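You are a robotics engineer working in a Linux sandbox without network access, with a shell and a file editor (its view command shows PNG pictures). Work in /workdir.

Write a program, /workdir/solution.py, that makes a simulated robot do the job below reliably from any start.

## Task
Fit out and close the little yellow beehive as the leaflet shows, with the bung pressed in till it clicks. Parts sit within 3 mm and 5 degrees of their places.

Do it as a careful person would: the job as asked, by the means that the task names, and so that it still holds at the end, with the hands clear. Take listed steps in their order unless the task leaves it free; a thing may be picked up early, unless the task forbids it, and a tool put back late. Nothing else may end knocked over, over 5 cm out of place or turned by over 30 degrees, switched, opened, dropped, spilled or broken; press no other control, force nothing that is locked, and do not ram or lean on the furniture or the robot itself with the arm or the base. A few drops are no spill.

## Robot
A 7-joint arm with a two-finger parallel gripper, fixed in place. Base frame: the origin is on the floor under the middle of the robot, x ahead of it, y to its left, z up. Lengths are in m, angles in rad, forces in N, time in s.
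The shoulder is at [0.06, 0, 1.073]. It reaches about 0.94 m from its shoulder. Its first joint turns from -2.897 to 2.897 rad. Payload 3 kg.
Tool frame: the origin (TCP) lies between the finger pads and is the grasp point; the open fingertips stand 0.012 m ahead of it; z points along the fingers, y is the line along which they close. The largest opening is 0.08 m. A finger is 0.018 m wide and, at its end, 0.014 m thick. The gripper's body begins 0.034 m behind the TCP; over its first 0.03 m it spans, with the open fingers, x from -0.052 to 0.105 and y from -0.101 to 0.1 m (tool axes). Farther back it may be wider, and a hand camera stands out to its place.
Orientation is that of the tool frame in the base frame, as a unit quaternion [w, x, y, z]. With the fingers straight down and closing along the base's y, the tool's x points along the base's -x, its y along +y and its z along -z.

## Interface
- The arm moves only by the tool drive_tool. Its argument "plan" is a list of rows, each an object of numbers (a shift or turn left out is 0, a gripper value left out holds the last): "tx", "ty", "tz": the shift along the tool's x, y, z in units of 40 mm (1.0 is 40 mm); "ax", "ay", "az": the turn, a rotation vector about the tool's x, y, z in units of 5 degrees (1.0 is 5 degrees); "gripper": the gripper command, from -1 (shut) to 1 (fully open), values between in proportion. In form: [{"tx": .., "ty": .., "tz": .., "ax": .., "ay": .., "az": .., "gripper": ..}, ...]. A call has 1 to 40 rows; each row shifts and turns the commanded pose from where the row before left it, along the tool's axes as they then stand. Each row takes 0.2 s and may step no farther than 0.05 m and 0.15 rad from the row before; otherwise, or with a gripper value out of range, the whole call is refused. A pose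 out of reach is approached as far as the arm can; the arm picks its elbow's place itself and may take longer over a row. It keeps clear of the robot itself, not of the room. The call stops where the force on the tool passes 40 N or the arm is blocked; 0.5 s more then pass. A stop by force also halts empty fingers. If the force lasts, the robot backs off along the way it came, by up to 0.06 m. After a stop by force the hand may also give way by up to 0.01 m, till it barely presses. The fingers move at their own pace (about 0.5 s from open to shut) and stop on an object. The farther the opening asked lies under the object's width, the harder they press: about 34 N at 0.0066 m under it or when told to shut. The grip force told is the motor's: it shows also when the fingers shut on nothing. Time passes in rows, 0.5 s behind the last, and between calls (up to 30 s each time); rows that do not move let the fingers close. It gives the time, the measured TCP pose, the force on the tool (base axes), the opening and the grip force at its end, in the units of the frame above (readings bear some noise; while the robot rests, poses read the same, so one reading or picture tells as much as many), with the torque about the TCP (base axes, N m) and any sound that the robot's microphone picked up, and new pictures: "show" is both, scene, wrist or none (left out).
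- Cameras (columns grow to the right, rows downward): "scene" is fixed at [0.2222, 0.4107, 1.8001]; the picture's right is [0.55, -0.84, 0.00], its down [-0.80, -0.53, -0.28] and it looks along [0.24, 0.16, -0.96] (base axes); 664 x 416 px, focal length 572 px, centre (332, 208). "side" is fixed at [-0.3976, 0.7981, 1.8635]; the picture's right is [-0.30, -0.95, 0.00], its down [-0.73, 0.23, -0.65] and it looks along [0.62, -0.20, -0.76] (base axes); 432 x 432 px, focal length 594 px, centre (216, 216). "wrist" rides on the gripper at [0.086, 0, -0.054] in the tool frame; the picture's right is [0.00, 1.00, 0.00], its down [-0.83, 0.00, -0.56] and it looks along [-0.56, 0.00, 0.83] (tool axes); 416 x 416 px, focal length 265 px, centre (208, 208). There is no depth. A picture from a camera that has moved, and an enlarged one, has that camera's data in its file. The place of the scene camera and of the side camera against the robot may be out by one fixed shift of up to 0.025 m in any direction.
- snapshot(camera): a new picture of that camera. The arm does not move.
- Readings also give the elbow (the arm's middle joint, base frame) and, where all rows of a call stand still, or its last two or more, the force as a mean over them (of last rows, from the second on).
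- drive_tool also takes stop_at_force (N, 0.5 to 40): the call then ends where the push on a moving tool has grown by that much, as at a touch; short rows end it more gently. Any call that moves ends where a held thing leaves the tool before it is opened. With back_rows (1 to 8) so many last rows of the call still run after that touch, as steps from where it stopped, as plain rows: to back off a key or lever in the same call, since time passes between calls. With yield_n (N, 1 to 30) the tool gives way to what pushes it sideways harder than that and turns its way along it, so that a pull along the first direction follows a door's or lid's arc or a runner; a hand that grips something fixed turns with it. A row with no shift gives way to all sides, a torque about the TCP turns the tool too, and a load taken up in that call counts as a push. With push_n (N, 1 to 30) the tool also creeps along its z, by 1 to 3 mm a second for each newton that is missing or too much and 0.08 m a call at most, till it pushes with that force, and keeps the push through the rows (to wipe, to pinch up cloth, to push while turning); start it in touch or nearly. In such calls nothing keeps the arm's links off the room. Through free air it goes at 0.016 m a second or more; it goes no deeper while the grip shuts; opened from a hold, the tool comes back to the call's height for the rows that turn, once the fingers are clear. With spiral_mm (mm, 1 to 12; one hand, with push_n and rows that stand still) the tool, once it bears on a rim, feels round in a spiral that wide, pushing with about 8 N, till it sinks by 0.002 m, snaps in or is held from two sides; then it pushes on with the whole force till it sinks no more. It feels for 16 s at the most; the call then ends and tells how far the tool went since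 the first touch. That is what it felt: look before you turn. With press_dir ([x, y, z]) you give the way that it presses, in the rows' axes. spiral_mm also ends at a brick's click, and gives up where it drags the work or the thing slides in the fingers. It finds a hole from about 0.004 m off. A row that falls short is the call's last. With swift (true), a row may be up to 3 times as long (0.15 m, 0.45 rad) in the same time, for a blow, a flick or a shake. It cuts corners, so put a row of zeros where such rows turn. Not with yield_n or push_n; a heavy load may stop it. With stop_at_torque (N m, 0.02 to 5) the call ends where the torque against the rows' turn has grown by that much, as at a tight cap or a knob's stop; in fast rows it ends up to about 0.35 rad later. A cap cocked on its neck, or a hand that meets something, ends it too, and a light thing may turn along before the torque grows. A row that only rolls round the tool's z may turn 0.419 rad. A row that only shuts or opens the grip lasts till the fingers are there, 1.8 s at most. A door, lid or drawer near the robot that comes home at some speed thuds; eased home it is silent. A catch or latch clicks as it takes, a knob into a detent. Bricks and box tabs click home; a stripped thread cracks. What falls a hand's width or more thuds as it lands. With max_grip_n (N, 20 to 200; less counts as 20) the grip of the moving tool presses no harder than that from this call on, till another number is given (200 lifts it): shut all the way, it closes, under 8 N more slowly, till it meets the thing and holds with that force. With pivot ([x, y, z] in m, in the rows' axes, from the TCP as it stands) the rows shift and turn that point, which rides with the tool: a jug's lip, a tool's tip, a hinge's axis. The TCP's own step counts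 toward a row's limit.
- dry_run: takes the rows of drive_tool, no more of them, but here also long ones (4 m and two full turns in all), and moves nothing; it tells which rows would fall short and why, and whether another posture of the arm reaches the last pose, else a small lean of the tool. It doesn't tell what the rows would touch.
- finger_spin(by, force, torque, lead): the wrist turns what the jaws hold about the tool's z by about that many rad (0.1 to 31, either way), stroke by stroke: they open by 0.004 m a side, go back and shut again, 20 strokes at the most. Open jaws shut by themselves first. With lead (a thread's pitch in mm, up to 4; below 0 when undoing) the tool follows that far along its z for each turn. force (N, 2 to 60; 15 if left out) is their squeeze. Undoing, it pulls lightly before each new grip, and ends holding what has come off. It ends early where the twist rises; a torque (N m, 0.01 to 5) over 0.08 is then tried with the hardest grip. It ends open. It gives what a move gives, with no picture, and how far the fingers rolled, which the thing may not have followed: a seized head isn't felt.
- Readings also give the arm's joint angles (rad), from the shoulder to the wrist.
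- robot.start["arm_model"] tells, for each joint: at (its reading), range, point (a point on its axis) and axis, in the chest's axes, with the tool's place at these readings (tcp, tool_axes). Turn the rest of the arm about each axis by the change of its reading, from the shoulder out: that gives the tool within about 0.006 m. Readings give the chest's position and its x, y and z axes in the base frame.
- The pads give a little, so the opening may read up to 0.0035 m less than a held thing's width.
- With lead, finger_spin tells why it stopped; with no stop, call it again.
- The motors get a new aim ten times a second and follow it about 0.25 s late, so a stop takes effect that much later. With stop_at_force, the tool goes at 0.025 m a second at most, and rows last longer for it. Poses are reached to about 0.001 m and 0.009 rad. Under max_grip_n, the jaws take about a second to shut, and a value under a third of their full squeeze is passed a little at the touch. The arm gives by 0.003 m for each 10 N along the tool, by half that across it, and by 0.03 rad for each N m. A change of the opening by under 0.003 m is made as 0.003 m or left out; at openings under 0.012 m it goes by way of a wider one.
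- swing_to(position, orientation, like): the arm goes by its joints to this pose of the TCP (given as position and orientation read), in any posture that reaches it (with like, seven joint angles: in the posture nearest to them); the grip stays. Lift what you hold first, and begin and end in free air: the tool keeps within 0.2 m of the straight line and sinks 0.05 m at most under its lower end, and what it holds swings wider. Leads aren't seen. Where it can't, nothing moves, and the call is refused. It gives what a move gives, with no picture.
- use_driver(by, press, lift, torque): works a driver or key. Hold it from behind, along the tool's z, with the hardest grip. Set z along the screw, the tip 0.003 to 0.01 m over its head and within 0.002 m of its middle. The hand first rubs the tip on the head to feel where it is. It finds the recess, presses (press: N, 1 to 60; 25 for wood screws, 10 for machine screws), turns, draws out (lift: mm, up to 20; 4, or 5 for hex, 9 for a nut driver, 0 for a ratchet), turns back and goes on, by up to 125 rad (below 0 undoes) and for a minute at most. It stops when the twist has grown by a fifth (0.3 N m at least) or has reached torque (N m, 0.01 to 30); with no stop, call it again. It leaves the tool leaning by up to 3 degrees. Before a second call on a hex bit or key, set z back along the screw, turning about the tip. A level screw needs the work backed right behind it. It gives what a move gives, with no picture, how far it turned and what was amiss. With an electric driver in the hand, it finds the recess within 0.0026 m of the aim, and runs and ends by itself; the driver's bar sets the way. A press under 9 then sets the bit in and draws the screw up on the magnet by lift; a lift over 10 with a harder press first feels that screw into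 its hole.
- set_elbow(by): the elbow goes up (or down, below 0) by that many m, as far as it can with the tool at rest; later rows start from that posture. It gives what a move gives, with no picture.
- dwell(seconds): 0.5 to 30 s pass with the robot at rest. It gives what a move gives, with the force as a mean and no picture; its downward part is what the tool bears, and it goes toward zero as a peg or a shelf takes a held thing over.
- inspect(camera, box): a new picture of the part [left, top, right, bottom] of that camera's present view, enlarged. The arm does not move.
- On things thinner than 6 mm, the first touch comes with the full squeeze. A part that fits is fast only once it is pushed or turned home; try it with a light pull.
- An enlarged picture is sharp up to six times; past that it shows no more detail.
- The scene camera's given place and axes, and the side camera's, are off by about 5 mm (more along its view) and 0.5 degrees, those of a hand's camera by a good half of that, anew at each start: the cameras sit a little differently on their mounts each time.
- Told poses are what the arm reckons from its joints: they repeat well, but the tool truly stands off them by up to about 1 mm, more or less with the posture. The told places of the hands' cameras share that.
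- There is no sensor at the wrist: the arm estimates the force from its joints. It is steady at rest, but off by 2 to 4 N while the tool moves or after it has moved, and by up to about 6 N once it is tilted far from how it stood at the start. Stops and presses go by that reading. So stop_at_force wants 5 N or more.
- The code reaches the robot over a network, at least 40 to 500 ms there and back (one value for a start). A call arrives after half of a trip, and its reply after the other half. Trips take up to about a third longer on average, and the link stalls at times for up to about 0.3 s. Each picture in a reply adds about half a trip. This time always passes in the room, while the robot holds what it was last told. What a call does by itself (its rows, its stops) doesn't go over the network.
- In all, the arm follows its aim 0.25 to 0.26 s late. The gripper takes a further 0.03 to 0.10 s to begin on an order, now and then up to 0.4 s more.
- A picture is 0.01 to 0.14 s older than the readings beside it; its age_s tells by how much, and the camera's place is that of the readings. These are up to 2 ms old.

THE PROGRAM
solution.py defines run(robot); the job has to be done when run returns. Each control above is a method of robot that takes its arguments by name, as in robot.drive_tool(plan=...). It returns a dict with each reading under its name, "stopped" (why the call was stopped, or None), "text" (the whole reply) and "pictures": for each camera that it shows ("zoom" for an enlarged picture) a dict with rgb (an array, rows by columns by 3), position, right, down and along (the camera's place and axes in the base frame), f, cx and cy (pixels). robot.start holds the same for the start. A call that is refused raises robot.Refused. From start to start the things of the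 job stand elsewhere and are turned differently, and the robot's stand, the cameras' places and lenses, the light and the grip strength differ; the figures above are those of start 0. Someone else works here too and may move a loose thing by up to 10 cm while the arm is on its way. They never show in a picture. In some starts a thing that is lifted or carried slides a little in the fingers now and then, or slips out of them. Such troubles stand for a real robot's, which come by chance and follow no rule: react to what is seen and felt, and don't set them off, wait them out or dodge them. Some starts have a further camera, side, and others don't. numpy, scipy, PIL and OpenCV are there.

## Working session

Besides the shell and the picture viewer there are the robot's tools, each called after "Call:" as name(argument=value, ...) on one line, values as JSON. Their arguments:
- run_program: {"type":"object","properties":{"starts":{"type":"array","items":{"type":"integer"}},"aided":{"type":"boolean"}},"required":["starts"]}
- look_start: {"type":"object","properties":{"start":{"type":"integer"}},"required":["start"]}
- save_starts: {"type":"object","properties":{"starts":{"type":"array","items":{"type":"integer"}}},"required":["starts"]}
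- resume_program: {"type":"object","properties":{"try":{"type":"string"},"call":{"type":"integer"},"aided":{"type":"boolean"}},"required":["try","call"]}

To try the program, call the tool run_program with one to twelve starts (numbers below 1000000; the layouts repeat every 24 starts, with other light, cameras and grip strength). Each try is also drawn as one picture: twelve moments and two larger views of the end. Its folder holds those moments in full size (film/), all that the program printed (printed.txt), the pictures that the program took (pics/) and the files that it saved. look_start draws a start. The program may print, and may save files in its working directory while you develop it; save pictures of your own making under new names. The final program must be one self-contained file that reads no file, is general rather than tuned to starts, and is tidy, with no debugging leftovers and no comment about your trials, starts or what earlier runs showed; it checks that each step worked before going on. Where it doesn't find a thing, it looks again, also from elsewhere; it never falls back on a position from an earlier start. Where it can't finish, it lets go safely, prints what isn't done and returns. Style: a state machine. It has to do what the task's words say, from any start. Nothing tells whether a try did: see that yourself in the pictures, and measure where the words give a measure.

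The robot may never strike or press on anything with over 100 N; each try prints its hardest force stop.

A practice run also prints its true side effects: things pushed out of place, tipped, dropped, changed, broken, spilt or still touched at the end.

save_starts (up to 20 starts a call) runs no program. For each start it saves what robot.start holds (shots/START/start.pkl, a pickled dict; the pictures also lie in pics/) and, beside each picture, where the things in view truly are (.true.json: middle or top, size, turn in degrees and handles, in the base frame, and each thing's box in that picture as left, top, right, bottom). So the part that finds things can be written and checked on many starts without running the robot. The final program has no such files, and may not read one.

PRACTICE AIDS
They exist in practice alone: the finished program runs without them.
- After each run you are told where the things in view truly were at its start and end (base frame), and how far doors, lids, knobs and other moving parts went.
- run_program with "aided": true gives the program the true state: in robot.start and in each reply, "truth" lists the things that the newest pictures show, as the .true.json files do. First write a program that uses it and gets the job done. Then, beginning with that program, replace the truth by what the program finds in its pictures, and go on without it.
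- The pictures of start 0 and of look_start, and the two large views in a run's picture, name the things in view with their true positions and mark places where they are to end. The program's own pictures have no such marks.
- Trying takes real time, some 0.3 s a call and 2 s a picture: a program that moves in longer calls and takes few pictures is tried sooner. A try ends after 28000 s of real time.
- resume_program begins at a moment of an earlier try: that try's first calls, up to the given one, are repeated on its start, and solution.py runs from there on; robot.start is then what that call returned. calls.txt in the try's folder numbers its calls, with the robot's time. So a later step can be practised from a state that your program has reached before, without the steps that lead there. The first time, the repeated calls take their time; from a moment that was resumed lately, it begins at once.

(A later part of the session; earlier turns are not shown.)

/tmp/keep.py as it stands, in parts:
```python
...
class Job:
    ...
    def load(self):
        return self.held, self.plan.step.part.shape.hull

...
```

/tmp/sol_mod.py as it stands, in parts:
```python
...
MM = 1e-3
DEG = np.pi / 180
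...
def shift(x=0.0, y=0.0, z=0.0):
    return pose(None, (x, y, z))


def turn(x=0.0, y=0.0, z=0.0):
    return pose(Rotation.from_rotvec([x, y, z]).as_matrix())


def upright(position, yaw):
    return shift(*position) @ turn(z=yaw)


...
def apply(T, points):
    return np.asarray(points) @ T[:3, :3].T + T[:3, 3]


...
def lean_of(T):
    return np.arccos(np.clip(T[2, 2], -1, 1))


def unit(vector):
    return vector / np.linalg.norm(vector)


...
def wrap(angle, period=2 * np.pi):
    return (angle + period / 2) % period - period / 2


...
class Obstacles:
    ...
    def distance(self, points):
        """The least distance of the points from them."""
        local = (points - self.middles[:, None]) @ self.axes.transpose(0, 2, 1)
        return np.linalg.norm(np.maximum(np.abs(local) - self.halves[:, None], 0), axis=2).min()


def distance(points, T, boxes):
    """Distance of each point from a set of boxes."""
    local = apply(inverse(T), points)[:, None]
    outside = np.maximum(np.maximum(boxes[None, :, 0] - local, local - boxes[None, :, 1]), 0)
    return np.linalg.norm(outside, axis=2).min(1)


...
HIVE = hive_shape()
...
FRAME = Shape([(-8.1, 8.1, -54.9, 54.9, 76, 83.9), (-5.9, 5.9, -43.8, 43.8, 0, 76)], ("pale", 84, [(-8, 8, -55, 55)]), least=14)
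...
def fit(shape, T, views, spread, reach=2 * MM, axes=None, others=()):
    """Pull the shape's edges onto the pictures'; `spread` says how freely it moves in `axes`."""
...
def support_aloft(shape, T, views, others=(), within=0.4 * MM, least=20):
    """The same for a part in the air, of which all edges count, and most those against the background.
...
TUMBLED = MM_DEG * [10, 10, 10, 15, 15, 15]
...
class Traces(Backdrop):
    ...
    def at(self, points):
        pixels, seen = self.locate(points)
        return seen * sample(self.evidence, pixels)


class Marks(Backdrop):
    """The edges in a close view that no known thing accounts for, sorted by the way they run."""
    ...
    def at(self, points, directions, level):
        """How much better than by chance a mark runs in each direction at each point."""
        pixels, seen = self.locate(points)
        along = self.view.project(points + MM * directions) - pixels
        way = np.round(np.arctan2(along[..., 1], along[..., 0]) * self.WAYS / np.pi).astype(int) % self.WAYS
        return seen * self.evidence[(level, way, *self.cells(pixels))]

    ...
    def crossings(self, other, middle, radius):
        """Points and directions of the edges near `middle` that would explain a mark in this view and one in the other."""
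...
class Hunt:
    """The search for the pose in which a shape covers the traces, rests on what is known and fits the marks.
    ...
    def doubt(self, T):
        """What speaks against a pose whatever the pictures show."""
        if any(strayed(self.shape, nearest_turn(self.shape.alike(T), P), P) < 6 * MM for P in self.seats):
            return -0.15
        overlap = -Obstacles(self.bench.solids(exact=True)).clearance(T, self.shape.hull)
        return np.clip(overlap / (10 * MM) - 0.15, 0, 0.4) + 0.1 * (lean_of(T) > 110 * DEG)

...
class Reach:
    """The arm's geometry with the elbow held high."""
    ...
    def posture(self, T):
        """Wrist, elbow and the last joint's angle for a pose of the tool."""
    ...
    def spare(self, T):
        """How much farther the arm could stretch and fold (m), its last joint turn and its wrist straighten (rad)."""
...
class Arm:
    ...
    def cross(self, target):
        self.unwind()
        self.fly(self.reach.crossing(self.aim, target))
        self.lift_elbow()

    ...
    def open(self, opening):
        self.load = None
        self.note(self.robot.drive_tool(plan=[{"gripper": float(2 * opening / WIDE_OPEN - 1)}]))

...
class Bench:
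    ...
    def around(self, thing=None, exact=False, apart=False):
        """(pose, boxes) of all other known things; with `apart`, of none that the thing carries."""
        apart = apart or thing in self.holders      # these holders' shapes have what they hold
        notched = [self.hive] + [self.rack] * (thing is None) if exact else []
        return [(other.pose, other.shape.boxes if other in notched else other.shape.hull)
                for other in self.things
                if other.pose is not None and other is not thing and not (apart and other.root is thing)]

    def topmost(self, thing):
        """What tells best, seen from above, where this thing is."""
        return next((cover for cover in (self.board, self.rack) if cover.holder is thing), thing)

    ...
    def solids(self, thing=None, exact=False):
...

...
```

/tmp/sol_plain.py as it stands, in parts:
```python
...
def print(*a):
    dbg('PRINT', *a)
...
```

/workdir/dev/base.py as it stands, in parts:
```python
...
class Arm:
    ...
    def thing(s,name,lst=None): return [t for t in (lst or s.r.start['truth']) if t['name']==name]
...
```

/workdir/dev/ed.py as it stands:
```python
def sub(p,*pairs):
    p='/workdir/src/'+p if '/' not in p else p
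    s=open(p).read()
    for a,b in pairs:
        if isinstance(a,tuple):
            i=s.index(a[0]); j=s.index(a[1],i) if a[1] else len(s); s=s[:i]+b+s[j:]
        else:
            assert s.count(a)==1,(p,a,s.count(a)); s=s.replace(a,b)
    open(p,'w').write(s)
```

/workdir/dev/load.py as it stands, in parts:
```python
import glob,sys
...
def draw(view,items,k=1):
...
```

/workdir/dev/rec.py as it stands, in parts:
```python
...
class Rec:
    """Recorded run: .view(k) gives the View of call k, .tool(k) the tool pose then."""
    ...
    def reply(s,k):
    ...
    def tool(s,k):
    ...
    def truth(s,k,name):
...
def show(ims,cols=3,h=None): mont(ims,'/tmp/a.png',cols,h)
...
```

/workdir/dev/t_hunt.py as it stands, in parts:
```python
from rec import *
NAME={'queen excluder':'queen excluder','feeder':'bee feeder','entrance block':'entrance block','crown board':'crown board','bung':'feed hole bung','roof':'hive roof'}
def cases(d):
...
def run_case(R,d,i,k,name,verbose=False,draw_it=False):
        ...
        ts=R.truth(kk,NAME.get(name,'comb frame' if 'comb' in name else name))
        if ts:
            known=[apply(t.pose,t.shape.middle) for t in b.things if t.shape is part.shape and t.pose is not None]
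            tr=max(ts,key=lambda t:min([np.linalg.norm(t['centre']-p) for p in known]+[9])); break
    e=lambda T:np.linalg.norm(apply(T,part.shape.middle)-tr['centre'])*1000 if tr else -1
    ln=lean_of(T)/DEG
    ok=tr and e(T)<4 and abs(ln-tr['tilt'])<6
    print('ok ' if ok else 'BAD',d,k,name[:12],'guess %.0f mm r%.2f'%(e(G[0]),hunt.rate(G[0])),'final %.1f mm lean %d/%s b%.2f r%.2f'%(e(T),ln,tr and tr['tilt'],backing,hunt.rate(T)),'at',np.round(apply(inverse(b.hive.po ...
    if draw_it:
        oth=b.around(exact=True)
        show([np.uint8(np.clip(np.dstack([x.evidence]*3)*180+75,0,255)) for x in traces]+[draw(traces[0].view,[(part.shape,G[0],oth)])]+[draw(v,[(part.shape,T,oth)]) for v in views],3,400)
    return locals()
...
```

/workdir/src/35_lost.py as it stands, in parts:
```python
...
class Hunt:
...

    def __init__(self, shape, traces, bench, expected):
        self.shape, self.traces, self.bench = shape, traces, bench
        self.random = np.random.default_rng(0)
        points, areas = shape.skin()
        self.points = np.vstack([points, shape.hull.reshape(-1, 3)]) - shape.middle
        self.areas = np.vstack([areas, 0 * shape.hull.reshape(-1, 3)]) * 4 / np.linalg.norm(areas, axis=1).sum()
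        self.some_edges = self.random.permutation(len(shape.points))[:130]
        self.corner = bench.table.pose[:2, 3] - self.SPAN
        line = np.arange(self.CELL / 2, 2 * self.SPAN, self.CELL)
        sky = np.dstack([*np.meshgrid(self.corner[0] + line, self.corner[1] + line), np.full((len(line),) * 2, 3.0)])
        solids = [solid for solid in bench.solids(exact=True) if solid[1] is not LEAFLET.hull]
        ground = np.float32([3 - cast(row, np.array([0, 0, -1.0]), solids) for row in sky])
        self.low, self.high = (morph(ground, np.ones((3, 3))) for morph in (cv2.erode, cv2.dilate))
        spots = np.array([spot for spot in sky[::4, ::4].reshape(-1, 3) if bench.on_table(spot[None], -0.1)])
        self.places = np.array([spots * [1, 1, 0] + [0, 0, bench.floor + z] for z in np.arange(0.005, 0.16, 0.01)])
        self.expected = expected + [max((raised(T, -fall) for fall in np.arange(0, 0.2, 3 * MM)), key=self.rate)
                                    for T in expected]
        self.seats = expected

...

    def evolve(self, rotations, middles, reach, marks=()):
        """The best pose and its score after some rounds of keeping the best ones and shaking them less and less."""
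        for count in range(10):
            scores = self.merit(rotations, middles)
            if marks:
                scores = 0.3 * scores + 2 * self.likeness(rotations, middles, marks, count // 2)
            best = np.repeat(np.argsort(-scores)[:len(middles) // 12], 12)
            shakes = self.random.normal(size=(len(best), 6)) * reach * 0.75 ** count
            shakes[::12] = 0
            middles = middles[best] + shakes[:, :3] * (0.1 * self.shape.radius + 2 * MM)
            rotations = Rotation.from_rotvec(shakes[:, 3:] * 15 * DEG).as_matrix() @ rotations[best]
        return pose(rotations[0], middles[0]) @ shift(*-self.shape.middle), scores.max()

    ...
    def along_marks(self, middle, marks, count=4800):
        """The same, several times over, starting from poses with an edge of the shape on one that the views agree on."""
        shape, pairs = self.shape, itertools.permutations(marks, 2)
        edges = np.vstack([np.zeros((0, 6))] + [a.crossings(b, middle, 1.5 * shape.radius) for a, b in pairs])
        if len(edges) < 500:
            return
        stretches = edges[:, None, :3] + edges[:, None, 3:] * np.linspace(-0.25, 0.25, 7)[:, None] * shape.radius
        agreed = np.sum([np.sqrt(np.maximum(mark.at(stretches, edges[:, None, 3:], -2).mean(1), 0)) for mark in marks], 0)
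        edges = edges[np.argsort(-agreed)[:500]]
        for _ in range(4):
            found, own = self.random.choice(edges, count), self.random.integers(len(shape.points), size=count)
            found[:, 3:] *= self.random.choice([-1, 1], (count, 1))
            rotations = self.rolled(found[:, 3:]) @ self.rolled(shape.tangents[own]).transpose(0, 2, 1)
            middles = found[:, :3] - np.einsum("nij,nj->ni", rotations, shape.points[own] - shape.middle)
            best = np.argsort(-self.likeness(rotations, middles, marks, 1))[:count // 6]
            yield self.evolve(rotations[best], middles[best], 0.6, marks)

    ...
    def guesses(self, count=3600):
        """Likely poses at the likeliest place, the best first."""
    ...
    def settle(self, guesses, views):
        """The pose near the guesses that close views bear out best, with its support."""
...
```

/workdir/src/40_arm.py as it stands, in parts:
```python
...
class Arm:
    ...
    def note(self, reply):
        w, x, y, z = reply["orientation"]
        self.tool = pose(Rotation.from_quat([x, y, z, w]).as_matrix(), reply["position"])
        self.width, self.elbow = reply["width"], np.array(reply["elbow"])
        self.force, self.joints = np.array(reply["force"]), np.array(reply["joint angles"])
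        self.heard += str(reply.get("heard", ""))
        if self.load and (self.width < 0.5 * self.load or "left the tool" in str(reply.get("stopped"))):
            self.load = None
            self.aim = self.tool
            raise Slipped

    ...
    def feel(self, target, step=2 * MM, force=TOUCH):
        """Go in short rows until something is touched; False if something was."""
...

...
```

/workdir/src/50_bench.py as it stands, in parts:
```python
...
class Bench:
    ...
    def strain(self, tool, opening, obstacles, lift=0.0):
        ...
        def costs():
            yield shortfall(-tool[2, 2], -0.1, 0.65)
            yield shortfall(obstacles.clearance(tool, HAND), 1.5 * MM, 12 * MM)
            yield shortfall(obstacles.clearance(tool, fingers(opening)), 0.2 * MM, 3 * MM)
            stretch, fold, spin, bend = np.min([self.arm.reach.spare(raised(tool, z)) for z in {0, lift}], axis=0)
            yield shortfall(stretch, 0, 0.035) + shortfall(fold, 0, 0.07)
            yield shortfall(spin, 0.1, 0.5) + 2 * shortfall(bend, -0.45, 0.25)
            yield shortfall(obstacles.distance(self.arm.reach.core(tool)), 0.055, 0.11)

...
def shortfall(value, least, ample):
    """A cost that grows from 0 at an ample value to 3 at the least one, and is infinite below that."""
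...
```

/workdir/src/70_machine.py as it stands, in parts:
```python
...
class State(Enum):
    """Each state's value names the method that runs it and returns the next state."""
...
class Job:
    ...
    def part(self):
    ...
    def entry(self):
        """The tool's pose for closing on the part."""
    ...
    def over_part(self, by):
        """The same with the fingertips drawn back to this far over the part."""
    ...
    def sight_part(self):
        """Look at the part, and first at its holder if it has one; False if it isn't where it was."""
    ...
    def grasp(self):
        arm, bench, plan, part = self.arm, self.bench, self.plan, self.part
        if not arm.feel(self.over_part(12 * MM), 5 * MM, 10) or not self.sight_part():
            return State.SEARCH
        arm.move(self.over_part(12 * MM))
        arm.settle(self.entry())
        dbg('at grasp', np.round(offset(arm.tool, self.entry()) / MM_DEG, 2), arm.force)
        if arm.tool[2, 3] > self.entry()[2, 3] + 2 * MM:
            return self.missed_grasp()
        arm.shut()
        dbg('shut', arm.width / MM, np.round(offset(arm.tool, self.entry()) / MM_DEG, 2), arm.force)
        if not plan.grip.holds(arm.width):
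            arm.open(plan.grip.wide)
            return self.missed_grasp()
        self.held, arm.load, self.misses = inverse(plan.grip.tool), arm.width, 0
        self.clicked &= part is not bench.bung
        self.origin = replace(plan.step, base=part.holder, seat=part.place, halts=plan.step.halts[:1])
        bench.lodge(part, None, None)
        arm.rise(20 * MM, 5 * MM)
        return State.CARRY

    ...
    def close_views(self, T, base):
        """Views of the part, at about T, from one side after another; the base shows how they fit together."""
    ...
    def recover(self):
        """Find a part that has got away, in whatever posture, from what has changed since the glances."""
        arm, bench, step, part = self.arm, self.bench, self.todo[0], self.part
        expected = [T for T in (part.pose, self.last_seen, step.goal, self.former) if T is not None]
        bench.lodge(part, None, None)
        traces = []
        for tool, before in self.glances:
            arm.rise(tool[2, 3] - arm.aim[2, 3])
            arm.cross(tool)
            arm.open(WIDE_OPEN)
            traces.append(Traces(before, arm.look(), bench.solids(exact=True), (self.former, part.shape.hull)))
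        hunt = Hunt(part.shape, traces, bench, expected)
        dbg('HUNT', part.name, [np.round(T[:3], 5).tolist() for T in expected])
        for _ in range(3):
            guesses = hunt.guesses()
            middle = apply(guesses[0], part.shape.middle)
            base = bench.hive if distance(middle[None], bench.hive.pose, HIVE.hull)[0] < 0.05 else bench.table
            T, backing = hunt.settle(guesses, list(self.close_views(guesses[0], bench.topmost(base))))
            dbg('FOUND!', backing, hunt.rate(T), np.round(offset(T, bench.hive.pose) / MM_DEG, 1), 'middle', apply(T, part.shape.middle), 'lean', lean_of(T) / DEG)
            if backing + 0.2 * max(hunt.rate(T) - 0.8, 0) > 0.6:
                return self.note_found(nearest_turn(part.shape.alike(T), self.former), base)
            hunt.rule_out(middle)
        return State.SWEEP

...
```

```bash
cd /workdir/dev; export OMP_NUM_THREADS=1; cat > t_x.py <<'E'
from t_hunt import *
import sol_mod
for d,k,rot in (('033_start36',235,40),('032_start36',133,0)):
    c=[c for c in cases(d) if c[3]==k][0]
    Hunt.settle=lambda s,G,v:(G[0],0)
    L=run_case(*c); hunt,b,views,G,tr=[L[k] for k in('hunt','b','views','G','tr')]
    marks=[Marks(v,b) for v in views]; oth=b.around(exact=True); sh=hunt.shape
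    T=upright(tr['centre'],np.radians(tr['yaw']))@(turn(x=rot*DEG) if rot else turn(y=-18*DEG))@shift(*-FRAME.middle)
    T=fit(FRAME,T,views,TUMBLED,3*MM,others=oth); print('truth',support_aloft(FRAME,T,views,oth,.7*MM),hunt.doubt(T))
    middle=apply(G[0],sh.middle)
    edges=np.vstack([a.crossings(b_,middle,1.5*sh.radius) for a,b_ in itertools.permutations(marks,2)])
    from scipy.spatial import cKDTree
    P=apply(T,sh.points); D=sh.tangents@T[:3,:3].T; tree=cKDTree(P)
    dist,i=tree.query(edges[:,:3]); good=(dist<2.5*MM)&(np.abs((D[i]*edges[:,3:]).sum(1))>0.97)
    print(len(edges),good.sum())
    for half,level in ((.25,-2),(.25,-1),(.12,-1),(.12,-2),(.4,-2)):
        st=edges[:,None,:3]+edges[:,None,3:]*np.linspace(-half,half,7)[:,None]*sh.radius
        E=np.array([np.maximum(m.at(st,edges[:,None,3:],level).mean(1),0) for m in marks])
        for nm,a in (('sqrt',np.sqrt(E).sum(0)),('min',E.min(0)),('sum',E.sum(0))):
            o=np.argsort(-a); print(half,level,nm,[round(float(good[o[:n]].mean()),2) for n in(200,500,1500)],end=' | ')
        print()
    show([np.uint8(m.marked)[...,None].repeat(3,2)*255 for m in marks]+[draw(v,[(sh,T,oth)]) for v in views],3,400)
    break
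E
python t_x.py
```

```text
BAD 033_start36 235 comb frame 3 guess 56 mm r0.46 final 55.5 mm lean 52/40 b0.00 r0.46 at [276.  58. 105.] t 6 5 0
truth 0.8838085448175358 0.0
58824 221
0.25 -2 sqrt [0.07, 0.05, 0.04] | 0.25 -2 min [0.11, 0.06, 0.04] | 0.25 -2 sum [0.07, 0.05, 0.04] | 
0.25 -1 sqrt [0.07, 0.06, 0.04] | 0.25 -1 min [0.09, 0.07, 0.04] | 0.25 -1 sum [0.07, 0.05, 0.03] | 
0.12 -1 sqrt [0.07, 0.07, 0.04] | 0.12 -1 min [0.09, 0.07, 0.05] | 0.12 -1 sum [0.06, 0.07, 0.04] | 
0.12 -2 sqrt [0.06, 0.07, 0.05] | 0.12 -2 min [0.11, 0.09, 0.05] | 0.12 -2 sum [0.06, 0.07, 0.05] | 
0.4 -2 sqrt [0.0, 0.01, 0.04] | 0.4 -2 min [0.02, 0.07, 0.04] | 0.4 -2 sum [0.0, 0.01, 0.02] | 
```

View /tmp/a.png

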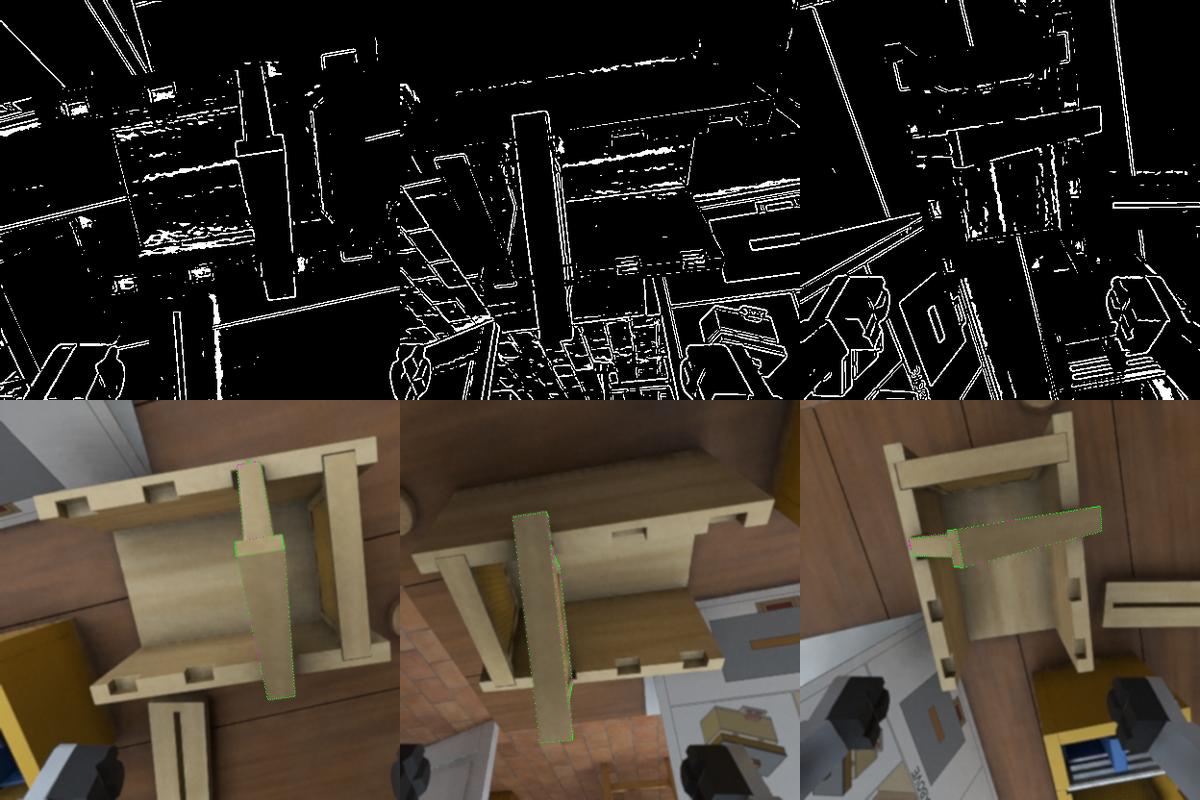

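```bash
cd /workdir/dev; export OMP_NUM_THREADS=1; cat > /tmp/e.py <<'E'
from ed import sub
sub('35_lost.py',
(('''        if len(edges) < 500:''','''            found, own ='''),'''        stretches = edges[:, None, :3] + edges[:, None, 3:] * np.linspace(-0.15, 0.15, 5)[:, None] * shape.radius
        agreed = sum(np.sqrt(np.maximum(mark.at(stretches, edges[:, None, 3:], -2).mean(1), 0)) for mark in marks)
        edges = edges[np.argsort(-agreed)[:6000]]
        room = np.min([distance(edges[:, :3], *solid) for solid in self.bench.solids(exact=True)], axis=0)
        edges = edges[room > 3.5 * MM][:300]
        for _ in range(8 if len(edges) else 0):
'''),
('''scores = 0.3 * scores + 2 * self.likeness''','''scores = 0.3 * np.minimum(scores, trust * scores) + 2 * self.likeness'''),
('''def evolve(self, rotations, middles, reach, marks=()):
        """The best pose and its score after some rounds of keeping the best ones and shaking them less and less."""''',
'''def evolve(self, rotations, middles, reach, marks=(), trust=1.0):
        """The best pose and its score after some rounds of keeping the best ones and shaking them less and less.

        `trust` says how much the traces count beside the marks.
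        """'''),
('''0.6, marks)''','''0.6, marks, 0.3)'''))
sub('70_machine.py',('''            base = bench.hive if distance(middle[None], bench.hive.pose, HIVE.hull)[0] < 0.05 else bench.table
            T, backing = hunt.settle(guesses, list(self.close_views(guesses[0], bench.topmost(base))))
''','''            base = next((thing for thing in (bench.hive, bench.rack) if thing.pose is not None
                         and distance(middle[None], thing.pose, thing.shape.hull)[0] < 0.05), bench.table)
            T, backing = hunt.settle(guesses, list(self.close_views(guesses[0], bench.topmost(base))))
'''),('''self.former), base)''','''self.former),
                                       bench.hive if base is bench.hive else bench.table)'''))
E
PYTHONPATH=.:$PYTHONPATH python /tmp/e.py; cat > t_x.py <<'E'
from t_hunt import *
for d,k in (('033_start36',235),('032_start36',133)):
    c=[c for c in cases(d) if c[3]==k][0]
    Hunt.settle=lambda s,G,v:(G[0],0)
    L=run_case(*c); hunt,b,views,G,tr=[L[k] for k in('hunt','b','views','G','tr')]
    marks=[Marks(v,b) for v in views]; oth=b.around(exact=True); sh=hunt.shape
    t=time.time()
    for T,s in hunt.along_marks(apply(G[0],sh.middle),marks):
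        print('   ',np.round((apply(T,sh.middle)-tr['centre'])/MM),round(lean_of(T)/DEG),round(s,2),round(time.time()-t,1))
E
python t_x.py
```

```text
BAD 033_start36 235 comb frame 3 guess 56 mm r0.46 final 55.5 mm lean 52/40 b0.00 r0.46 at [276.  58. 105.] t 6 5 0
    [-4. -5. 12.] 35 0.21 2.2
    [ 0. -2. 11.] 51 0.29 3.9
    [  0.  -2. -12.] 31 0.28 5.6
    [-2. -3.  5.] 38 0.25 7.3
    [ 1. -1.  1.] 41 0.48 9.0
    [ 0. -1.  5.] 43 0.38 10.6
    [-3. -5.  8.] 52 0.25 12.3
    [4. 2. 0.] 44 0.4 13.9
BAD 032_start36 133 comb frame 1 guess 98 mm r0.59 final 98.0 mm lean 107/18 b0.00 r0.59 at [129.  -5.  41.] t 6 5 0
    [ 1.  0. -1.] 17 0.39 2.5
    [ 2. -1. -0.] 19 0.47 4.2
    [ 2.  0. -1.] 19 0.44 5.9
    [ 1. -0. -0.] 17 0.38 7.6
    [ 1.  0. -0.] 16 0.36 9.2
    [ 1.  0. -2.] 18 0.42 10.9
    [ 2. -0.  0.] 18 0.45 12.6
    [2. 0. 1.] 18 0.39 14.3
```

```bash
cd /workdir/dev; export OMP_NUM_THREADS=1; sed -i 's/^    if draw_it:/    if verbose or 1:\n        from t_pose import tell\n        steps=leaflet_steps(b); step=[s for s in steps if s.part is part][0]; b.lodge(part,b.table,inverse(b.table.pose)@nearest_turn(part.shape.alike(T),former))\n        if os.environ.get("PLAN"): tell(b,Planner(b,steps),step)\n    if draw_it:/; s/^from rec import \*/from rec import *\nimport os/' t_hunt.py; (python t_hunt.py 025_start78 026_start24 026_start26 026_start35 > /tmp/h1.txt 2>&1 &) ; PLAN=1 python t_hunt.py 033_start36 032_start39 033_start38 033_start39 > /tmp/h2.txt 2>&1; sleep 5; cat /tmp/h1.txt /tmp/h2.txt
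```

```text
ok  025_start78 75 queen exclud guess 11 mm r0.62 final 3.7 mm lean 2/0 b0.85 r0.44 at [47. -0. 55.] t 6 5 31
ok  026_start24 47 queen exclud guess 8 mm r1.31 final 1.6 mm lean 52/52 b0.75 r1.17 at [145.   2.  29.] t 6 4 27
ok  026_start26 91 feeder guess 2 mm r0.98 final 1.0 mm lean 89/90 b0.76 r0.96 at [  49. -177.   20.] t 6 6 37
BAD 026_start26 203 comb frame 1 guess 7 mm r0.31 final 6.3 mm lean 179/178 b0.78 r0.26 at [126.  38.  47.] t 6 4 34
ok  026_start35 81 feeder guess 9 mm r0.74 final 1.0 mm lean 22/22 b0.80 r0.70 at [135. -46.  60.] t 6 6 40
ok  033_start36 235 comb frame 3 guess 56 mm r0.46 final 1.0 mm lean 39/40 b0.88 r0.07 at [276.  58. 105.] t 6 5 37
cost 0.9 grip [-0. -1. 80.] w 0.016 z [ 0.41  0.33 -0.85] direct hive body [-12.   0.  15.  -0.   0. 180.] z [-0.1  -0.1  -0.99] 0 s
ok  032_start39 176 feeder guess 18 mm r0.45 final 1.0 mm lean 0/0 b0.73 r0.42 at [71. -2. 54.] t 6 6 40
cost 0.3 grip [-1.  0. 82.] w 0.012 z [-0.08  0.09 -0.99] direct hive body [ 73.   0.  10.  -0.   0. 180.] z [-0.1   0.1  -0.99] 0 s
ok  033_start38 403 entrance blo guess 4 mm r0.36 final 0.9 mm lean 0/0 b0.66 r0.31 at [-30. -72.  21.] t 7 7 38
cost 4.3 grip [ -0. -10.  27.] w 0.05 z [-0.24 -0.24 -0.94] direct hive body [-30. -73.  10.  -0.  -0.   0.] z [-0.24 -0.24 -0.94] 0 s
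ok  033_start39 80 feeder guess 25 mm r0.79 final 0.9 mm lean 0/0 b0.76 r0.70 at [223. -81.  44.] t 6 6 40
cost 0.3 grip [-1.  0. 82.] w 0.012 z [ 0.13 -0.06 -0.99] direct hive body [73.  0. 10. -0. -0.  0.] z [ 0.1  -0.1  -0.99] 0 s
BAD 033_start39 370 entrance blo guess 259 mm r0.20 final 224.8 mm lean 44/0 b0.36 r-0.05 at [  49. -141.   11.] t 6 6 36
cost 2.9 grip [-0. -5. 28.] w 0.05 z [ 0.8  -0.04 -0.59] direct hive body [-30. -73.  10.  -0.   0.   0.] z [ 0.38  0.37 -0.85] 1 s
```

```bash
cd /workdir/dev; cat > t_x.py <<'E'
from rec import *
r=Rec('033_start39'); R=Reach(r.log[0][2]); print(R.ranges.T)
for k in (333,334,335,337,351,352,367,395,400,403):
    T=r.tool(k); print(k,np.round(r.reply(k)['joint angles'],2),np.round(R.spare(T),3),np.round(T[:3,3],3),np.round(T[:3,2],2),np.round(np.array(r.reply(k)['elbow'])-R.posture(T)[1],3))
E
python t_x.py
```

```text
[[-2.8623 -1.7279 -2.8623  0.1047 -2.8623 -0.576  -3.6477]
 [ 2.8623  1.7279  2.8623  3.0369  2.8623  3.1241  2.0769]]
333 [ 1.08  0.16 -0.25  2.71 -0.18 -0.36 -2.99] [ 0.394  0.105  0.23  -0.141] [0.386 0.388 0.91 ] [ 0.38  0.46 -0.81] [ 0.003 -0.001 -0.001]
334 [ 1.08  0.16 -0.25  2.71 -0.18 -0.36 -2.99] [ 0.394  0.105  0.23  -0.141] [0.386 0.388 0.91 ] [ 0.38  0.46 -0.81] [ 0.003 -0.001 -0.001]
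335 [ 1.08  0.16 -0.25  2.71 -0.18 -0.37 -2.99] [ 0.394  0.105  0.228 -0.141] [0.386 0.388 0.91 ] [ 0.38  0.46 -0.81] [ 0.003 -0.001 -0.001]
337 [ 0.79  0.45  0.08  2.64  0.02 -0.57 -3.2 ] [0.256 0.246 1.902 0.109] [0.386 0.389 0.827] [ 0.37  0.45 -0.81] [ 0.025  0.004 -0.014]
351 [ 0.82  0.46  0.03  2.63 -0.04 -0.58 -3.16] [0.259 0.242 1.727 0.09 ] [0.388 0.388 0.824] [ 0.36  0.46 -0.81] [ 0.028  0.002 -0.016]
352 [ 0.71 -0.01  0.01  2.66 -0.7  -0.17 -2.6 ] [0.396 0.107 0.343 0.037] [0.388 0.389 0.966] [ 0.36  0.46 -0.81] [ 0.014 -0.006 -0.001]
367 [ 0.82  0.47  0.04  2.63 -0.02 -0.57 -3.17] [0.256 0.246 1.781 0.098] [0.387 0.389 0.82 ] [ 0.36  0.46 -0.81] [ 0.027  0.002 -0.016]
395 [ 0.74  0.51  0.16  2.57  0.13 -0.41 -3.31] [ 0.304  0.176  0.196 -0.029] [0.386 0.388 0.789] [ 0.28  0.36 -0.89] [ 0.054 -0.034 -0.005]
400 [ 0.74  0.59  0.14  2.54  0.11 -0.46 -3.31] [0.269 0.21  0.655 0.024] [0.386 0.387 0.765] [ 0.28  0.36 -0.89] [ 0.058 -0.035 -0.008]
403 [ 0.74  0.6   0.14  2.54  0.11 -0.46 -3.31] [0.268 0.212 0.673 0.026] [0.386 0.387 0.764] [ 0.28  0.36 -0.89] [ 0.058 -0.034 -0.008]
```

```bash
cd /workdir/dev; cat > t_x.py <<'E'
from rec import *
rows=[]
for d in sorted(glob.glob('/workdir/runs/03*')+glob.glob('/workdir/runs/02[0-6]*')+glob.glob('/workdir/runs/019*')):
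    try: r=Rec(d)
    except: continue
    if not r.log: continue
    R=Reach(r.log[0][2])
    for k,c in enumerate(r.log):
        if c[0]=='drive_tool': rows.append((R,r.tool(k),np.array(c[2]['joint angles']),np.array(c[2]['elbow']),d[-11:],k))
pickle.dump(rows,open('/tmp/j.pkl','wb')); print(len(rows))
E
python t_x.py; cat > t_y.py <<'E'
from rec import *
rows=[r for r in pickle.load(open('/tmp/j.pkl','rb')) if abs(r[2][4])<1.7]
def posture(self,T,eps):
    flange, elbow = apply(T, (0, 0, -self.wrist_back)), self.shoulder
    usual = np.cross(np.cross((0,0,1), flange-self.shoulder), T[:3,2]) @ T[:3,:2]; usual=unit(usual)
    for _ in range(3):
        inward=(elbow - flange) @ T[:3, :2]
        if eps is None: inward=unit(inward)
        else:
            w=flange+self.wrist_side*T[:3,:2]@usual
            inward=unit(inward*np.sign(inward@usual)+eps*usual)
        wrist = flange + self.wrist_side * T[:3, :2] @ inward
        span = np.linalg.norm(wrist - self.shoulder)
        along = (wrist - self.shoulder) / span
        out = (span ** 2 + self.upper_arm ** 2 - self.forearm ** 2) / (2 * span)
        up = np.sqrt(max(self.upper_arm ** 2 - out ** 2, 0)) * unit([0, 0, 1] - along[2] * along)
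        elbow = self.shoulder + out * along + up
    middle = self.ranges[6].mean()
    return wrist, elbow, middle + wrap(-np.arctan2(inward[1], inward[0]) - middle)
for eps in (None,0,0.02,0.05,0.1):
    Reach.posture=lambda s,T:posture(s,T,eps)
    E=np.array([(r[2][5],r[0].spare(r[1])[3],wrap(r[0].posture(r[1])[2]-r[2][6]),r[2][4]) for r in rows[::2]])
    print(eps)
    for a,b in((-.6,-.3),(-.3,-.1),(-.1,.1),(.1,.3),(.3,.6),(.6,3)):
        e=E[(E[:,0]>a)&(E[:,0]<=b)]
        print('  q6',a,b,len(e),'bend-q6',np.round(np.percentile(e[:,1]-e[:,0],[2,50,98]),2),'|spin err|',np.round(np.percentile(np.abs(e[:,2]),[50,90,99]),2),'|q5|',np.round(np.percentile(np.abs(e[:,3]),[50,90,99]),2))
E
python t_y.py
```

```text
6403
None
  q6 -0.6 -0.3 14 bend-q6 [0.23 0.49 0.68] |spin err| [1.56 2.59 2.89] |q5| [0.11 0.24 0.4 ]
  q6 -0.3 -0.1 30 bend-q6 [0.18 0.25 0.31] |spin err| [0.62 2.16 2.17] |q5| [0.86 1.24 1.28]
  q6 -0.1 0.1 49 bend-q6 [0.14 0.21 0.23] |spin err| [0.1  0.67 0.69] |q5| [0.19 0.83 0.99]
  q6 0.1 0.3 55 bend-q6 [0.11 0.2  0.21] |spin err| [0.12 0.38 0.99] |q5| [0.25 0.73 0.99]
  q6 0.3 0.6 535 bend-q6 [0.11 0.2  0.21] |spin err| [0.13 0.26 0.41] |q5| [0.16 0.44 0.73]
  q6 0.6 3 2458 bend-q6 [-0.13  0.2   0.21] |spin err| [0.11 0.25 0.62] |q5| [0.2  0.63 1.32]
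0
  q6 -0.6 -0.3 14 bend-q6 [0.21 0.32 0.45] |spin err| [0.99 1.29 1.4 ] |q5| [0.11 0.24 0.4 ]
  q6 -0.3 -0.1 30 bend-q6 [0.18 0.25 0.31] |spin err| [0.62 2.16 2.17] |q5| [0.86 1.24 1.28]
  q6 -0.1 0.1 49 bend-q6 [0.14 0.21 0.23] |spin err| [0.1  0.67 0.69] |q5| [0.19 0.83 0.99]
  q6 0.1 0.3 55 bend-q6 [0.11 0.2  0.21] |spin err| [0.12 0.38 0.99] |q5| [0.25 0.73 0.99]
  q6 0.3 0.6 535 bend-q6 [0.11 0.2  0.21] |spin err| [0.13 0.26 0.41] |q5| [0.16 0.44 0.73]
  q6 0.6 3 2458 bend-q6 [-0.13  0.2   0.21] |spin err| [0.11 0.25 0.62] |q5| [0.2  0.63 1.32]
0.02
  q6 -0.6 -0.3 14 bend-q6 [0.21 0.23 0.27] |spin err| [0.3  0.55 0.64] |q5| [0.11 0.24 0.4 ]
  q6 -0.3 -0.1 30 bend-q6 [0.17 0.23 0.29] |spin err| [0.58 2.09 2.1 ] |q5| [0.86 1.24 1.28]
  q6 -0.1 0.1 49 bend-q6 [0.13 0.21 0.22] |spin err| [0.08 0.62 0.71] |q5| [0.19 0.83 0.99]
  q6 0.1 0.3 55 bend-q6 [0.11 0.2  0.21] |spin err| [0.12 0.38 0.97] |q5| [0.25 0.73 0.99]
  q6 0.3 0.6 535 bend-q6 [0.11 0.2  0.21] |spin err| [0.13 0.26 0.41] |q5| [0.16 0.44 0.73]
  q6 0.6 3 2458 bend-q6 [-0.13  0.2   0.21] |spin err| [0.11 0.26 0.63] |q5| [0.2  0.63 1.32]
0.05
  q6 -0.6 -0.3 14 bend-q6 [0.2  0.21 0.23] |spin err| [0.11 0.37 0.52] |q5| [0.11 0.24 0.4 ]
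  q6 -0.3 -0.1 30 bend-q6 [0.16 0.21 0.26] |spin err| [0.62 1.99 1.99] |q5| [0.86 1.24 1.28]
  q6 -0.1 0.1 49 bend-q6 [0.13 0.21 0.22] |spin err| [0.14 0.55 0.72] |q5| [0.19 0.83 0.99]
  q6 0.1 0.3 55 bend-q6 [0.1  0.2  0.21] |spin err| [0.13 0.4  0.95] |q5| [0.25 0.73 0.99]
  q6 0.3 0.6 535 bend-q6 [0.11 0.2  0.21] |spin err| [0.12 0.27 0.42] |q5| [0.16 0.44 0.73]
  q6 0.6 3 2458 bend-q6 [-0.13  0.2   0.21] |spin err| [0.11 0.26 0.65] |q5| [0.2  0.63 1.32]
0.1
  q6 -0.6 -0.3 14 bend-q6 [0.2  0.21 0.22] |spin err| [0.16 0.31 0.45] |q5| [0.11 0.24 0.4 ]
  q6 -0.3 -0.1 30 bend-q6 [0.14 0.2  0.23] |spin err| [0.62 1.84 1.84] |q5| [0.86 1.24 1.28]
  q6 -0.1 0.1 49 bend-q6 [0.13 0.21 0.21] |spin err| [0.15 0.47 0.76] |q5| [0.19 0.83 0.99]
  q6 0.1 0.3 55 bend-q6 [0.09 0.2  0.21] |spin err| [0.14 0.43 0.93] |q5| [0.25 0.73 0.99]
  q6 0.3 0.6 535 bend-q6 [0.11 0.2  0.21] |spin err| [0.12 0.28 0.42] |q5| [0.16 0.44 0.73]
  q6 0.6 3 2458 bend-q6 [-0.13  0.2   0.21] |spin err| [0.11 0.27 0.68] |q5| [0.2  0.63 1.32]
```

```bash
cd /workdir/dev; cat > /tmp/e.py <<'E'
from ed import sub
sub('40_arm.py',('''        for _ in range(3):
            inward = unit((elbow - flange) @ T[:3, :2])
''','''        usual = unit(np.cross(np.cross((0, 0, 1), flange - elbow), T[:3, 2]) @ T[:3, :2])
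        for _ in range(3):
            inward = (elbow - flange) @ T[:3, :2]
            inward = unit(inward * np.sign(inward @ usual) + 0.04 * usual)
'''))
sub('50_bench.py',('shortfall(bend, -0.45, 0.25)','shortfall(bend, -0.32, 0.25)'))
sub('70_machine.py',('''        if not arm.feel(self.over_part(12 * MM), 5 * MM, 10) or not self.sight_part():
            return State.SEARCH
''','''        if not arm.feel(self.over_part(12 * MM), 5 * MM, 10):
            self.planner.setbacks.append(self.entry())
            return State.SEARCH
        if not self.sight_part():
            return State.SEARCH
'''),('hunt = Hunt(part.shape, traces, bench, expected)','hunt = Hunt(part.shape, traces, bench, expected, self.visits[State.RECOVER])'))
sub('35_lost.py',('bench, expected):','bench, expected, seed=1):'),('default_rng(0)','default_rng(seed)'))
E
PYTHONPATH=.:$PYTHONPATH python /tmp/e.py; cat t_plan.py; ./rng 033_start2 44 64; ./rng 033_start2 478 510;  ./rng 033_start38 52 82; ./rng 033_start38 385 420 | grep -v cand; ./rng 033_start39 560 590
```

```text
from data import *
class R: pass
LEAF={0:0,2:0,4:0,5:-45,7:0,9:0,11:0,25:0,27:85,30:9,32:0,34:50}
VERBOSE[0]=False
def mk(n):
    r=R(); r.start=pickle.load(open(f'/workdir/shots/{n}/start.pkl','rb')); b=Bench(Arm(r)); T=truth(n)
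    b.table.pose=T['mating hive body']
    for th,k in((b.hive,'mating hive body'),(b.rack,'frame holder'),(b.stand,'excluder holder'),(b.feeder,'bee feeder'),(b.block,'entrance block'),(b.board,'crown board'),(b.bung,'feed hole bung'),(b.roof,'hive roof')): th.pose=T[k]
    b.leaflet.pose=b.hive.pose@shift(LEAF[n]*MM,.142)@LEAFLET_LEAN
    b.note_extent()
    return b
def desc(p):
    T=p.step.part.pose@p.pick@p.grip.tool
    s='%s %d'%(p.step.part.name.split()[-1][:4],round(np.arcsin(T[2,0])/DEG))+(' drop%d'%(p.drop*1000) if p.drop else '')
    s+='' if np.allclose(p.grip.entry,p.grip.tool) else ' a%d s%d'%(np.linalg.norm((p.grip.entry-p.grip.tool)[:3,3])*1000,round(wrap(yaw_of(p.grip.entry)-yaw_of(p.grip.tool))/DEG))
    if p.step.aside: s+=' TO w%d %s y%d lean%d/%d'%(p.grip.width*1000,np.round(p.step.seat[:2,3]/MM),yaw_of(p.step.seat)/DEG,lean_of(p.step.seat)/DEG,angle_between(p.place,nearest_turn(p.step.part.shape.alike(np.eye(4)),p.place))/DEG)
    return s+'(%.1f)'%p.cost
def solve(b,P,st):
    out=[]
    for k in range(4):
        p=P.plan(st)
        if not p:
            c=P.clearing(st)
            if not c: out.append(st.part.name+' NONE'); break
            out.append('CLEAR by %d '%(np.linalg.norm((c.goal-c.part.pose)[:3,3])*1000)+desc(P.plan(c))); b.lodge(c.part,c.base,c.seat); continue
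        out.append(desc(p))
        if p.step is st: break
        st.part.holder=b.table; st.part.pose=p.step.goal
    return out
if __name__=='__main__':
  for n in [int(a) for a in sys.argv[1:]] or sorted(RUNS):
    b=mk(n); out=[];t=time.time(); steps=leaflet_steps(b); P=Planner(b,steps); home=b.rack.place
    for i,st in enumerate(steps):
      if not(i<6 and len(sys.argv)>1): out+=solve(b,P,st)
      b.lodge(st.part,st.base,st.seat); b.lodge(b.rack,b.table,home)
    print(n,'|'.join(out),round(time.time()-t,1),flush=True)
[48] HELD1 0.985 [-0.7 0.2 -2.2 0 0.2 0 ]
[48] follow hive body 0.973 [-0.2 -0.2 0.1 0.1 0 0. ] seen 0.557
[54] mouth True [0 0.3 94.2 0.2 -0.2 0 ]
[55] down False [ 0.1 0.8 38.5 0.2 -0.2 0 ] [2.7 0.5 4.1]
[57] held 0.943 [-0.9 0.3 -2.5 0.1 0.3 0.1]
[57] INSERT FAILED 38.753
[61] held 1.000 [-1. 0.3 -2.4 0 0. 0 ]
[61] follow hive body 0.974 [ 0.2 0.5 0.2 0.1 0 0 ] seen 0.554

[478] down False [ 0.5 0.5 1.5 -0.1 -0.2 -0.5] [-1.4 1.3 0.4]
[483] follow hive body 0.840 [-0.2 0.2 -0.2 0 0 -0.6] seen 0.198
[483] CHECK roof 0.876 [ 3. 0.6 -0.1 0 -0.3 0 ] rival 0.993 [ 2.5 1.3 -1.2 0.2 0.1 0.2]
[485] CHECK roof 0.908 [ 1.9 0.3 0 -0.1 -0.3 0 ] rival 0.909 [ 1.9 0.2 0 -0.3 -0.3 0 ]
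[487] CHECK roof 0.894 [ 2.1 0.1 0.1 0 -0.4 0 ] rival 0.887 [ 2.1 0.2 0.1 0 -0.4 0 ]
[487] OFFSEAT!
[487] == CHOOSE roof
[487] plan 0.321 [-1.2 0 51.6] tilt 12 entry [0. 0 0. 0 0. 0.] drop 0.000
[491] find crown board False 0.560
[493] follow roof 0.916 [ 0.8 0.3 0.3 0 0 0. ] seen 0.685
[495] follow roof 0.863 [-0.3 0 0.1 0 0 0. ] seen 0.618
[505] shut 20.100 [ 0.38 -0.04 0.48 -0.12 -0.14 0.27] [0. 1.3 1.1]
[508] held 0.781 [-0.9 0 -0.9 -0.1 -0.1 0 ]

[57] mouth True [ 0.5 -0.3 94.2 -0.1 0.2 0.2]
[58] down False [-0.1 -0.2 44.5 0 0.1 0.1] [-1.4 3.3 0.1]
[60] held 0.895 [ 0.2 -0.2 -1.7 0 -0.1 -0.2]
[60] INSERT FAILED 46.186
[64] held 0.879 [ 0.2 -0.1 -1.6 -0.1 -0.2 -0.1]
[64] follow hive body 0.942 [ 0 0.3 0.1 0 0 0.1] seen 0.785
[72] mouth True [-0.3 0.1 93.8 0.2 0.1 0 ]
[73] down False [ 0 0.2 13.4 0.1 0.1 0 ] [-0.8 1.8 1.2]
[75] held 0.855 [ 0.2 0.1 -1.6 0 -0.2 -0.1]
[75] INSERT FAILED 13.422
[79] held 0.904 [0 -0.2 -1.8 0 -0.2 -0.2]
[79] follow hive body 0.973 [ 0.3 0.4 0 0 0 0 ] seen 0.784

[386] held 0.902 [-0.2 -0.1 -0.2 0 -0.2 0 ]
[386] follow hive body 0.927 [-0.6 0.4 -0.2 0.1 0 0 ] seen 0.443
[391] mouth True [-0.1 0.5 8. 0.5 0.2 0.1]
[392] down False [0.2 0.6 0.4 0.5 0.2 0.1] [-1.5 -0.9 1.3]
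[398] follow hive body 0.912 [ 0.4 0.4 -0.1 0 0 0 ] seen 0.762
[398] CHECK entrance block 0.371 [ 0.1 1.4 0 0. 0 -3.8] rival 0.371 [-0.6 -0.6 0.8 0 0.5 0.2]
[401] follow hive body 0.902 [-0.3 -0.2 0.4 0 0 0 ] seen 0.539
[401] CHECK entrance block 0.484 [ 0 -0.5 0 0 0. -0.1] rival 0.558 [ 2.2 0.1 7.2 0.5 -0.2 0.3]
[403] follow hive body 0.876 [-0.1 -0.6 -0.1 0 0. 0 ] seen 0.482
[403] CHECK entrance block 0.505 [0 -0.5 0 0 0. 0 ] rival 0.641 [ 4. -0.1 7.5 -0.2 -0.6 0.1]
[403] OFFSEAT!
[403] == RECOVER entrance block
[410] HUNT entrance block [[[-0.71174, -0.70244, -0.001, 0.49963], [0.70244, -0.71174, -0.00155, 0.52894]
[412] follow hive body 0.871 [-0.1 0.3 -0.1 0 0 0.1] seen 0.808
[414] follow hive body 0.874 [-0.1 -0.5 0.3 0 0.1 -0.1] seen 0.689
[418] follow hive body 0.817 [-0.1 -0.4 0.2 0.1 0 -0.1] seen 0.525
[418] FOUND! 0.658 0.307 [-29.9 -72.9 9.9 0.1 -0.2 -0.3] middle [0.4996 0.5289 0.7601] lean 0.221
[418] == GLANCE crown board

[562] mouth True [0 0.2 2.4 0.1 -0.1 0.1]
[563] down False [0 0.3 1.9 0 0 0.1] [-1.5 1.1 -5.1]
[568] follow hive body 0.744 [ 0.3 1.9 -0.1 0 0 0.3] seen 0.170
[568] CHECK roof 0.845 [-1.9 -1.9 -0.2 0 -0.3 -0.2] rival 0.958 [-2.2 -1.4 -0.9 0.2 -0.1 -0.2]
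[570] adjust hive body 1.000 [ 0.4 0.1 0 0 0 -0.1]
[570] CHECK roof 0.894 [-2.3 -2.1 -0.3 -0.3 0 -0.1] rival 0.938 [-2.9 -2.4 -0.7 -0.7 0 -0.1]
[573] CHECK roof 0.839 [-1.3 -1.9 -0.1 -0.3 0.1 -0.1] rival 0.843 [-2.1 -1.9 -0.3 -0.2 0 -0.1]
[573] OFFSEAT!
[573] == CHOOSE roof
[573] plan 0.311 [-1.2 0 51.6] tilt 12 entry [0. 0 0. 0 0. 0.] drop 0.000
[576] find crown board False 0.560
[578] follow roof 0.827 [-0.1 -0.1 0.2 0 0 -0.2] seen 0.700
[580] follow roof 0.789 [ 0.4 0.3 0.2 0 0 0 ] seen 0.624
```

```bash
cd /workdir/dev; cat > t_x.py <<'E'
from rec import *
def rel(r,k,name):
    h=r.truth(k,'mating hive body')[0]; t=r.truth(k,name)[0]; a=np.radians(h['yaw']); R=turn(z=a)[:3,:3]
    o=np.array([*h['centre'][:2],h['foot_top_z'][0]])+R@[0,.018,0]
    return np.round((t['centre']-o)@R*1000,1),t['yaw']-h['yaw'],h['centre'],h['yaw']
for d,ks in (('033_start2',(470,477,478,479,480,481,483,487,531)),('033_start39',(555,562,563,564,565,566,568,573,613))):
    r=Rec(d)
    for k in ks: print(d,k,r.log[k][0],*rel(r,k,'hive roof'))
E
python t_x.py; ./rng 033_start2 458 479;  ./rng 033_start39 540 563; python t_plan.py 0 2 4 5 7 9 11 25 27 30 32 34
```

```text
033_start2 470 drive_tool [  2.1  -0.3 136. ] 0.0 [0.478, 0.55, 0.79] -45.0
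033_start2 477 drive_tool [  2.8   0.4 120. ] 0.0 [0.478, 0.55, 0.79] -45.0
033_start2 478 drive_tool [  2.8   0.4 119. ] 0.0 [0.478, 0.55, 0.79] -45.0
033_start2 479 drive_tool [  2.8   0.4 119. ] 0.0 [0.478, 0.55, 0.79] -45.0
033_start2 480 drive_tool [  2.8   0.4 118. ] 0.0 [0.478, 0.55, 0.79] -45.0
033_start2 481 drive_tool [  2.8   0.4 118. ] 0.0 [0.478, 0.55, 0.79] -45.0
033_start2 483 inspect [  2.8   0.4 118. ] 0.0 [0.478, 0.55, 0.79] -45.0
033_start2 487 inspect [  2.8   0.4 118. ] 0.0 [0.478, 0.55, 0.79] -45.0
033_start2 531 snapshot [  0.    0.4 118. ] 0.0 [0.478, 0.55, 0.79] -45.0
033_start39 555 drive_tool [ -2.1  -1.7 126. ] 0.0 [0.443, 0.514, 0.79] -45.0
033_start39 562 drive_tool [ -2.1  -1.7 119. ] 0.0 [0.443, 0.514, 0.79] -45.0
033_start39 563 drive_tool [ -2.1  -1.7 119. ] 0.0 [0.443, 0.514, 0.79] -45.0
033_start39 564 drive_tool [ -2.1  -1.7 119. ] 0.0 [0.443, 0.514, 0.79] -45.0
033_start39 565 drive_tool [ -2.1  -1.7 118. ] 0.0 [0.443, 0.514, 0.79] -45.0
033_start39 566 drive_tool [ -2.1  -1.7 118. ] 0.0 [0.443, 0.514, 0.79] -45.0
033_start39 568 inspect [ -2.1  -1.7 118. ] 0.0 [0.443, 0.514, 0.79] -45.0
033_start39 573 inspect [ -2.1  -1.7 118. ] 0.0 [0.443, 0.514, 0.79] -45.0
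033_start39 613 snapshot [ -0.7  -0.3 118. ] 0.0 [0.443, 0.514, 0.79] -45.0
[458] shut 20.100 [ 0.47 0.22 -0.06 -0.11 -0.11 0.25] [0.7 0.1 4.7]
[463] HELD1 0.672 [-1.8 0 -1.3 0 0 0 ]
[477] mouth True [ 0.2 -0.2 3.1 -0.3 -0.1 -0.5]
[478] down False [ 0.5 0.5 1.5 -0.1 -0.2 -0.5] [-1.4 1.3 0.4]

[545] HELD1 0.509 [ 1.3 0.1 -2. 0 0.6 0.1]
[562] mouth True [0 0.2 2.4 0.1 -0.1 0.1]
[563] down False [0 0.3 1.9 0 0 0.1] [-1.5 1.1 -5.1]

0 bloc 28(1.3)|boar 12 a11 s0(2.5)|bung 0(0.4)|roof 8(0.4) 3.2
2 bloc 28(1.8)|boar 16(1.9)|bung 0(0.8)|roof 8(0.4) 3.1
4 bloc 8 TO w50 [-150. -125.] y90 lean0/0(0.9)|bloc 20(3.0)|boar 8(0.6)|bung -8(2.6)|roof 8(0.3) 23.9
5 CLEAR by 514 hold 24 TO w12 [-0.  0.] y4 lean0/0(2.3)|bloc 44 TO w55 [225.  50.] y89 lean0/0(5.3)|bloc 24(2.4)|boar 12 a11 s0(2.0)|bung 0(0.4)|roof 8(0.4) 17.2
7 bloc 20(3.5)|boar 4(0.2)|bung 0(0.4)|roof 8(0.4) 4.0
9 bloc 36 TO w50 [ 325. -125.] y135 lean0/0(5.0)|bloc 16(5.6)|boar 0(0.4)|bung 0(0.4)|roof 16(0.4) 46.6
11 bloc 24(2.9)|boar 24(0.8)|bung -12(1.9)|roof 8(0.4) 1.9
25 bloc 24(4.4)|boar 12(0.8)|bung 0(0.7)|roof 12(0.3) 2.4
27 bloc 28(2.3)|boar 12(0.6)|bung 16(2.9)|roof 8(0.4) 3.2
30 entrance block NONE|boar 12(0.2)|bung 0(0.4)|roof 8(0.5) 13.2
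32 bloc 24 TO w24 [250. -75.] y45 lean0/0(2.9)|bloc 28(1.6)|boar 16(1.9)|bung 0(0.4)|roof 8(0.5) 6.0
34 bloc -16 a0 s20 TO w24 [-200.   25.] y135 lean0/0(2.6)|bloc 20(3.0)|boar 0(0.4)|bung 16(1.5)|roof 16(0.5) 5.7
```

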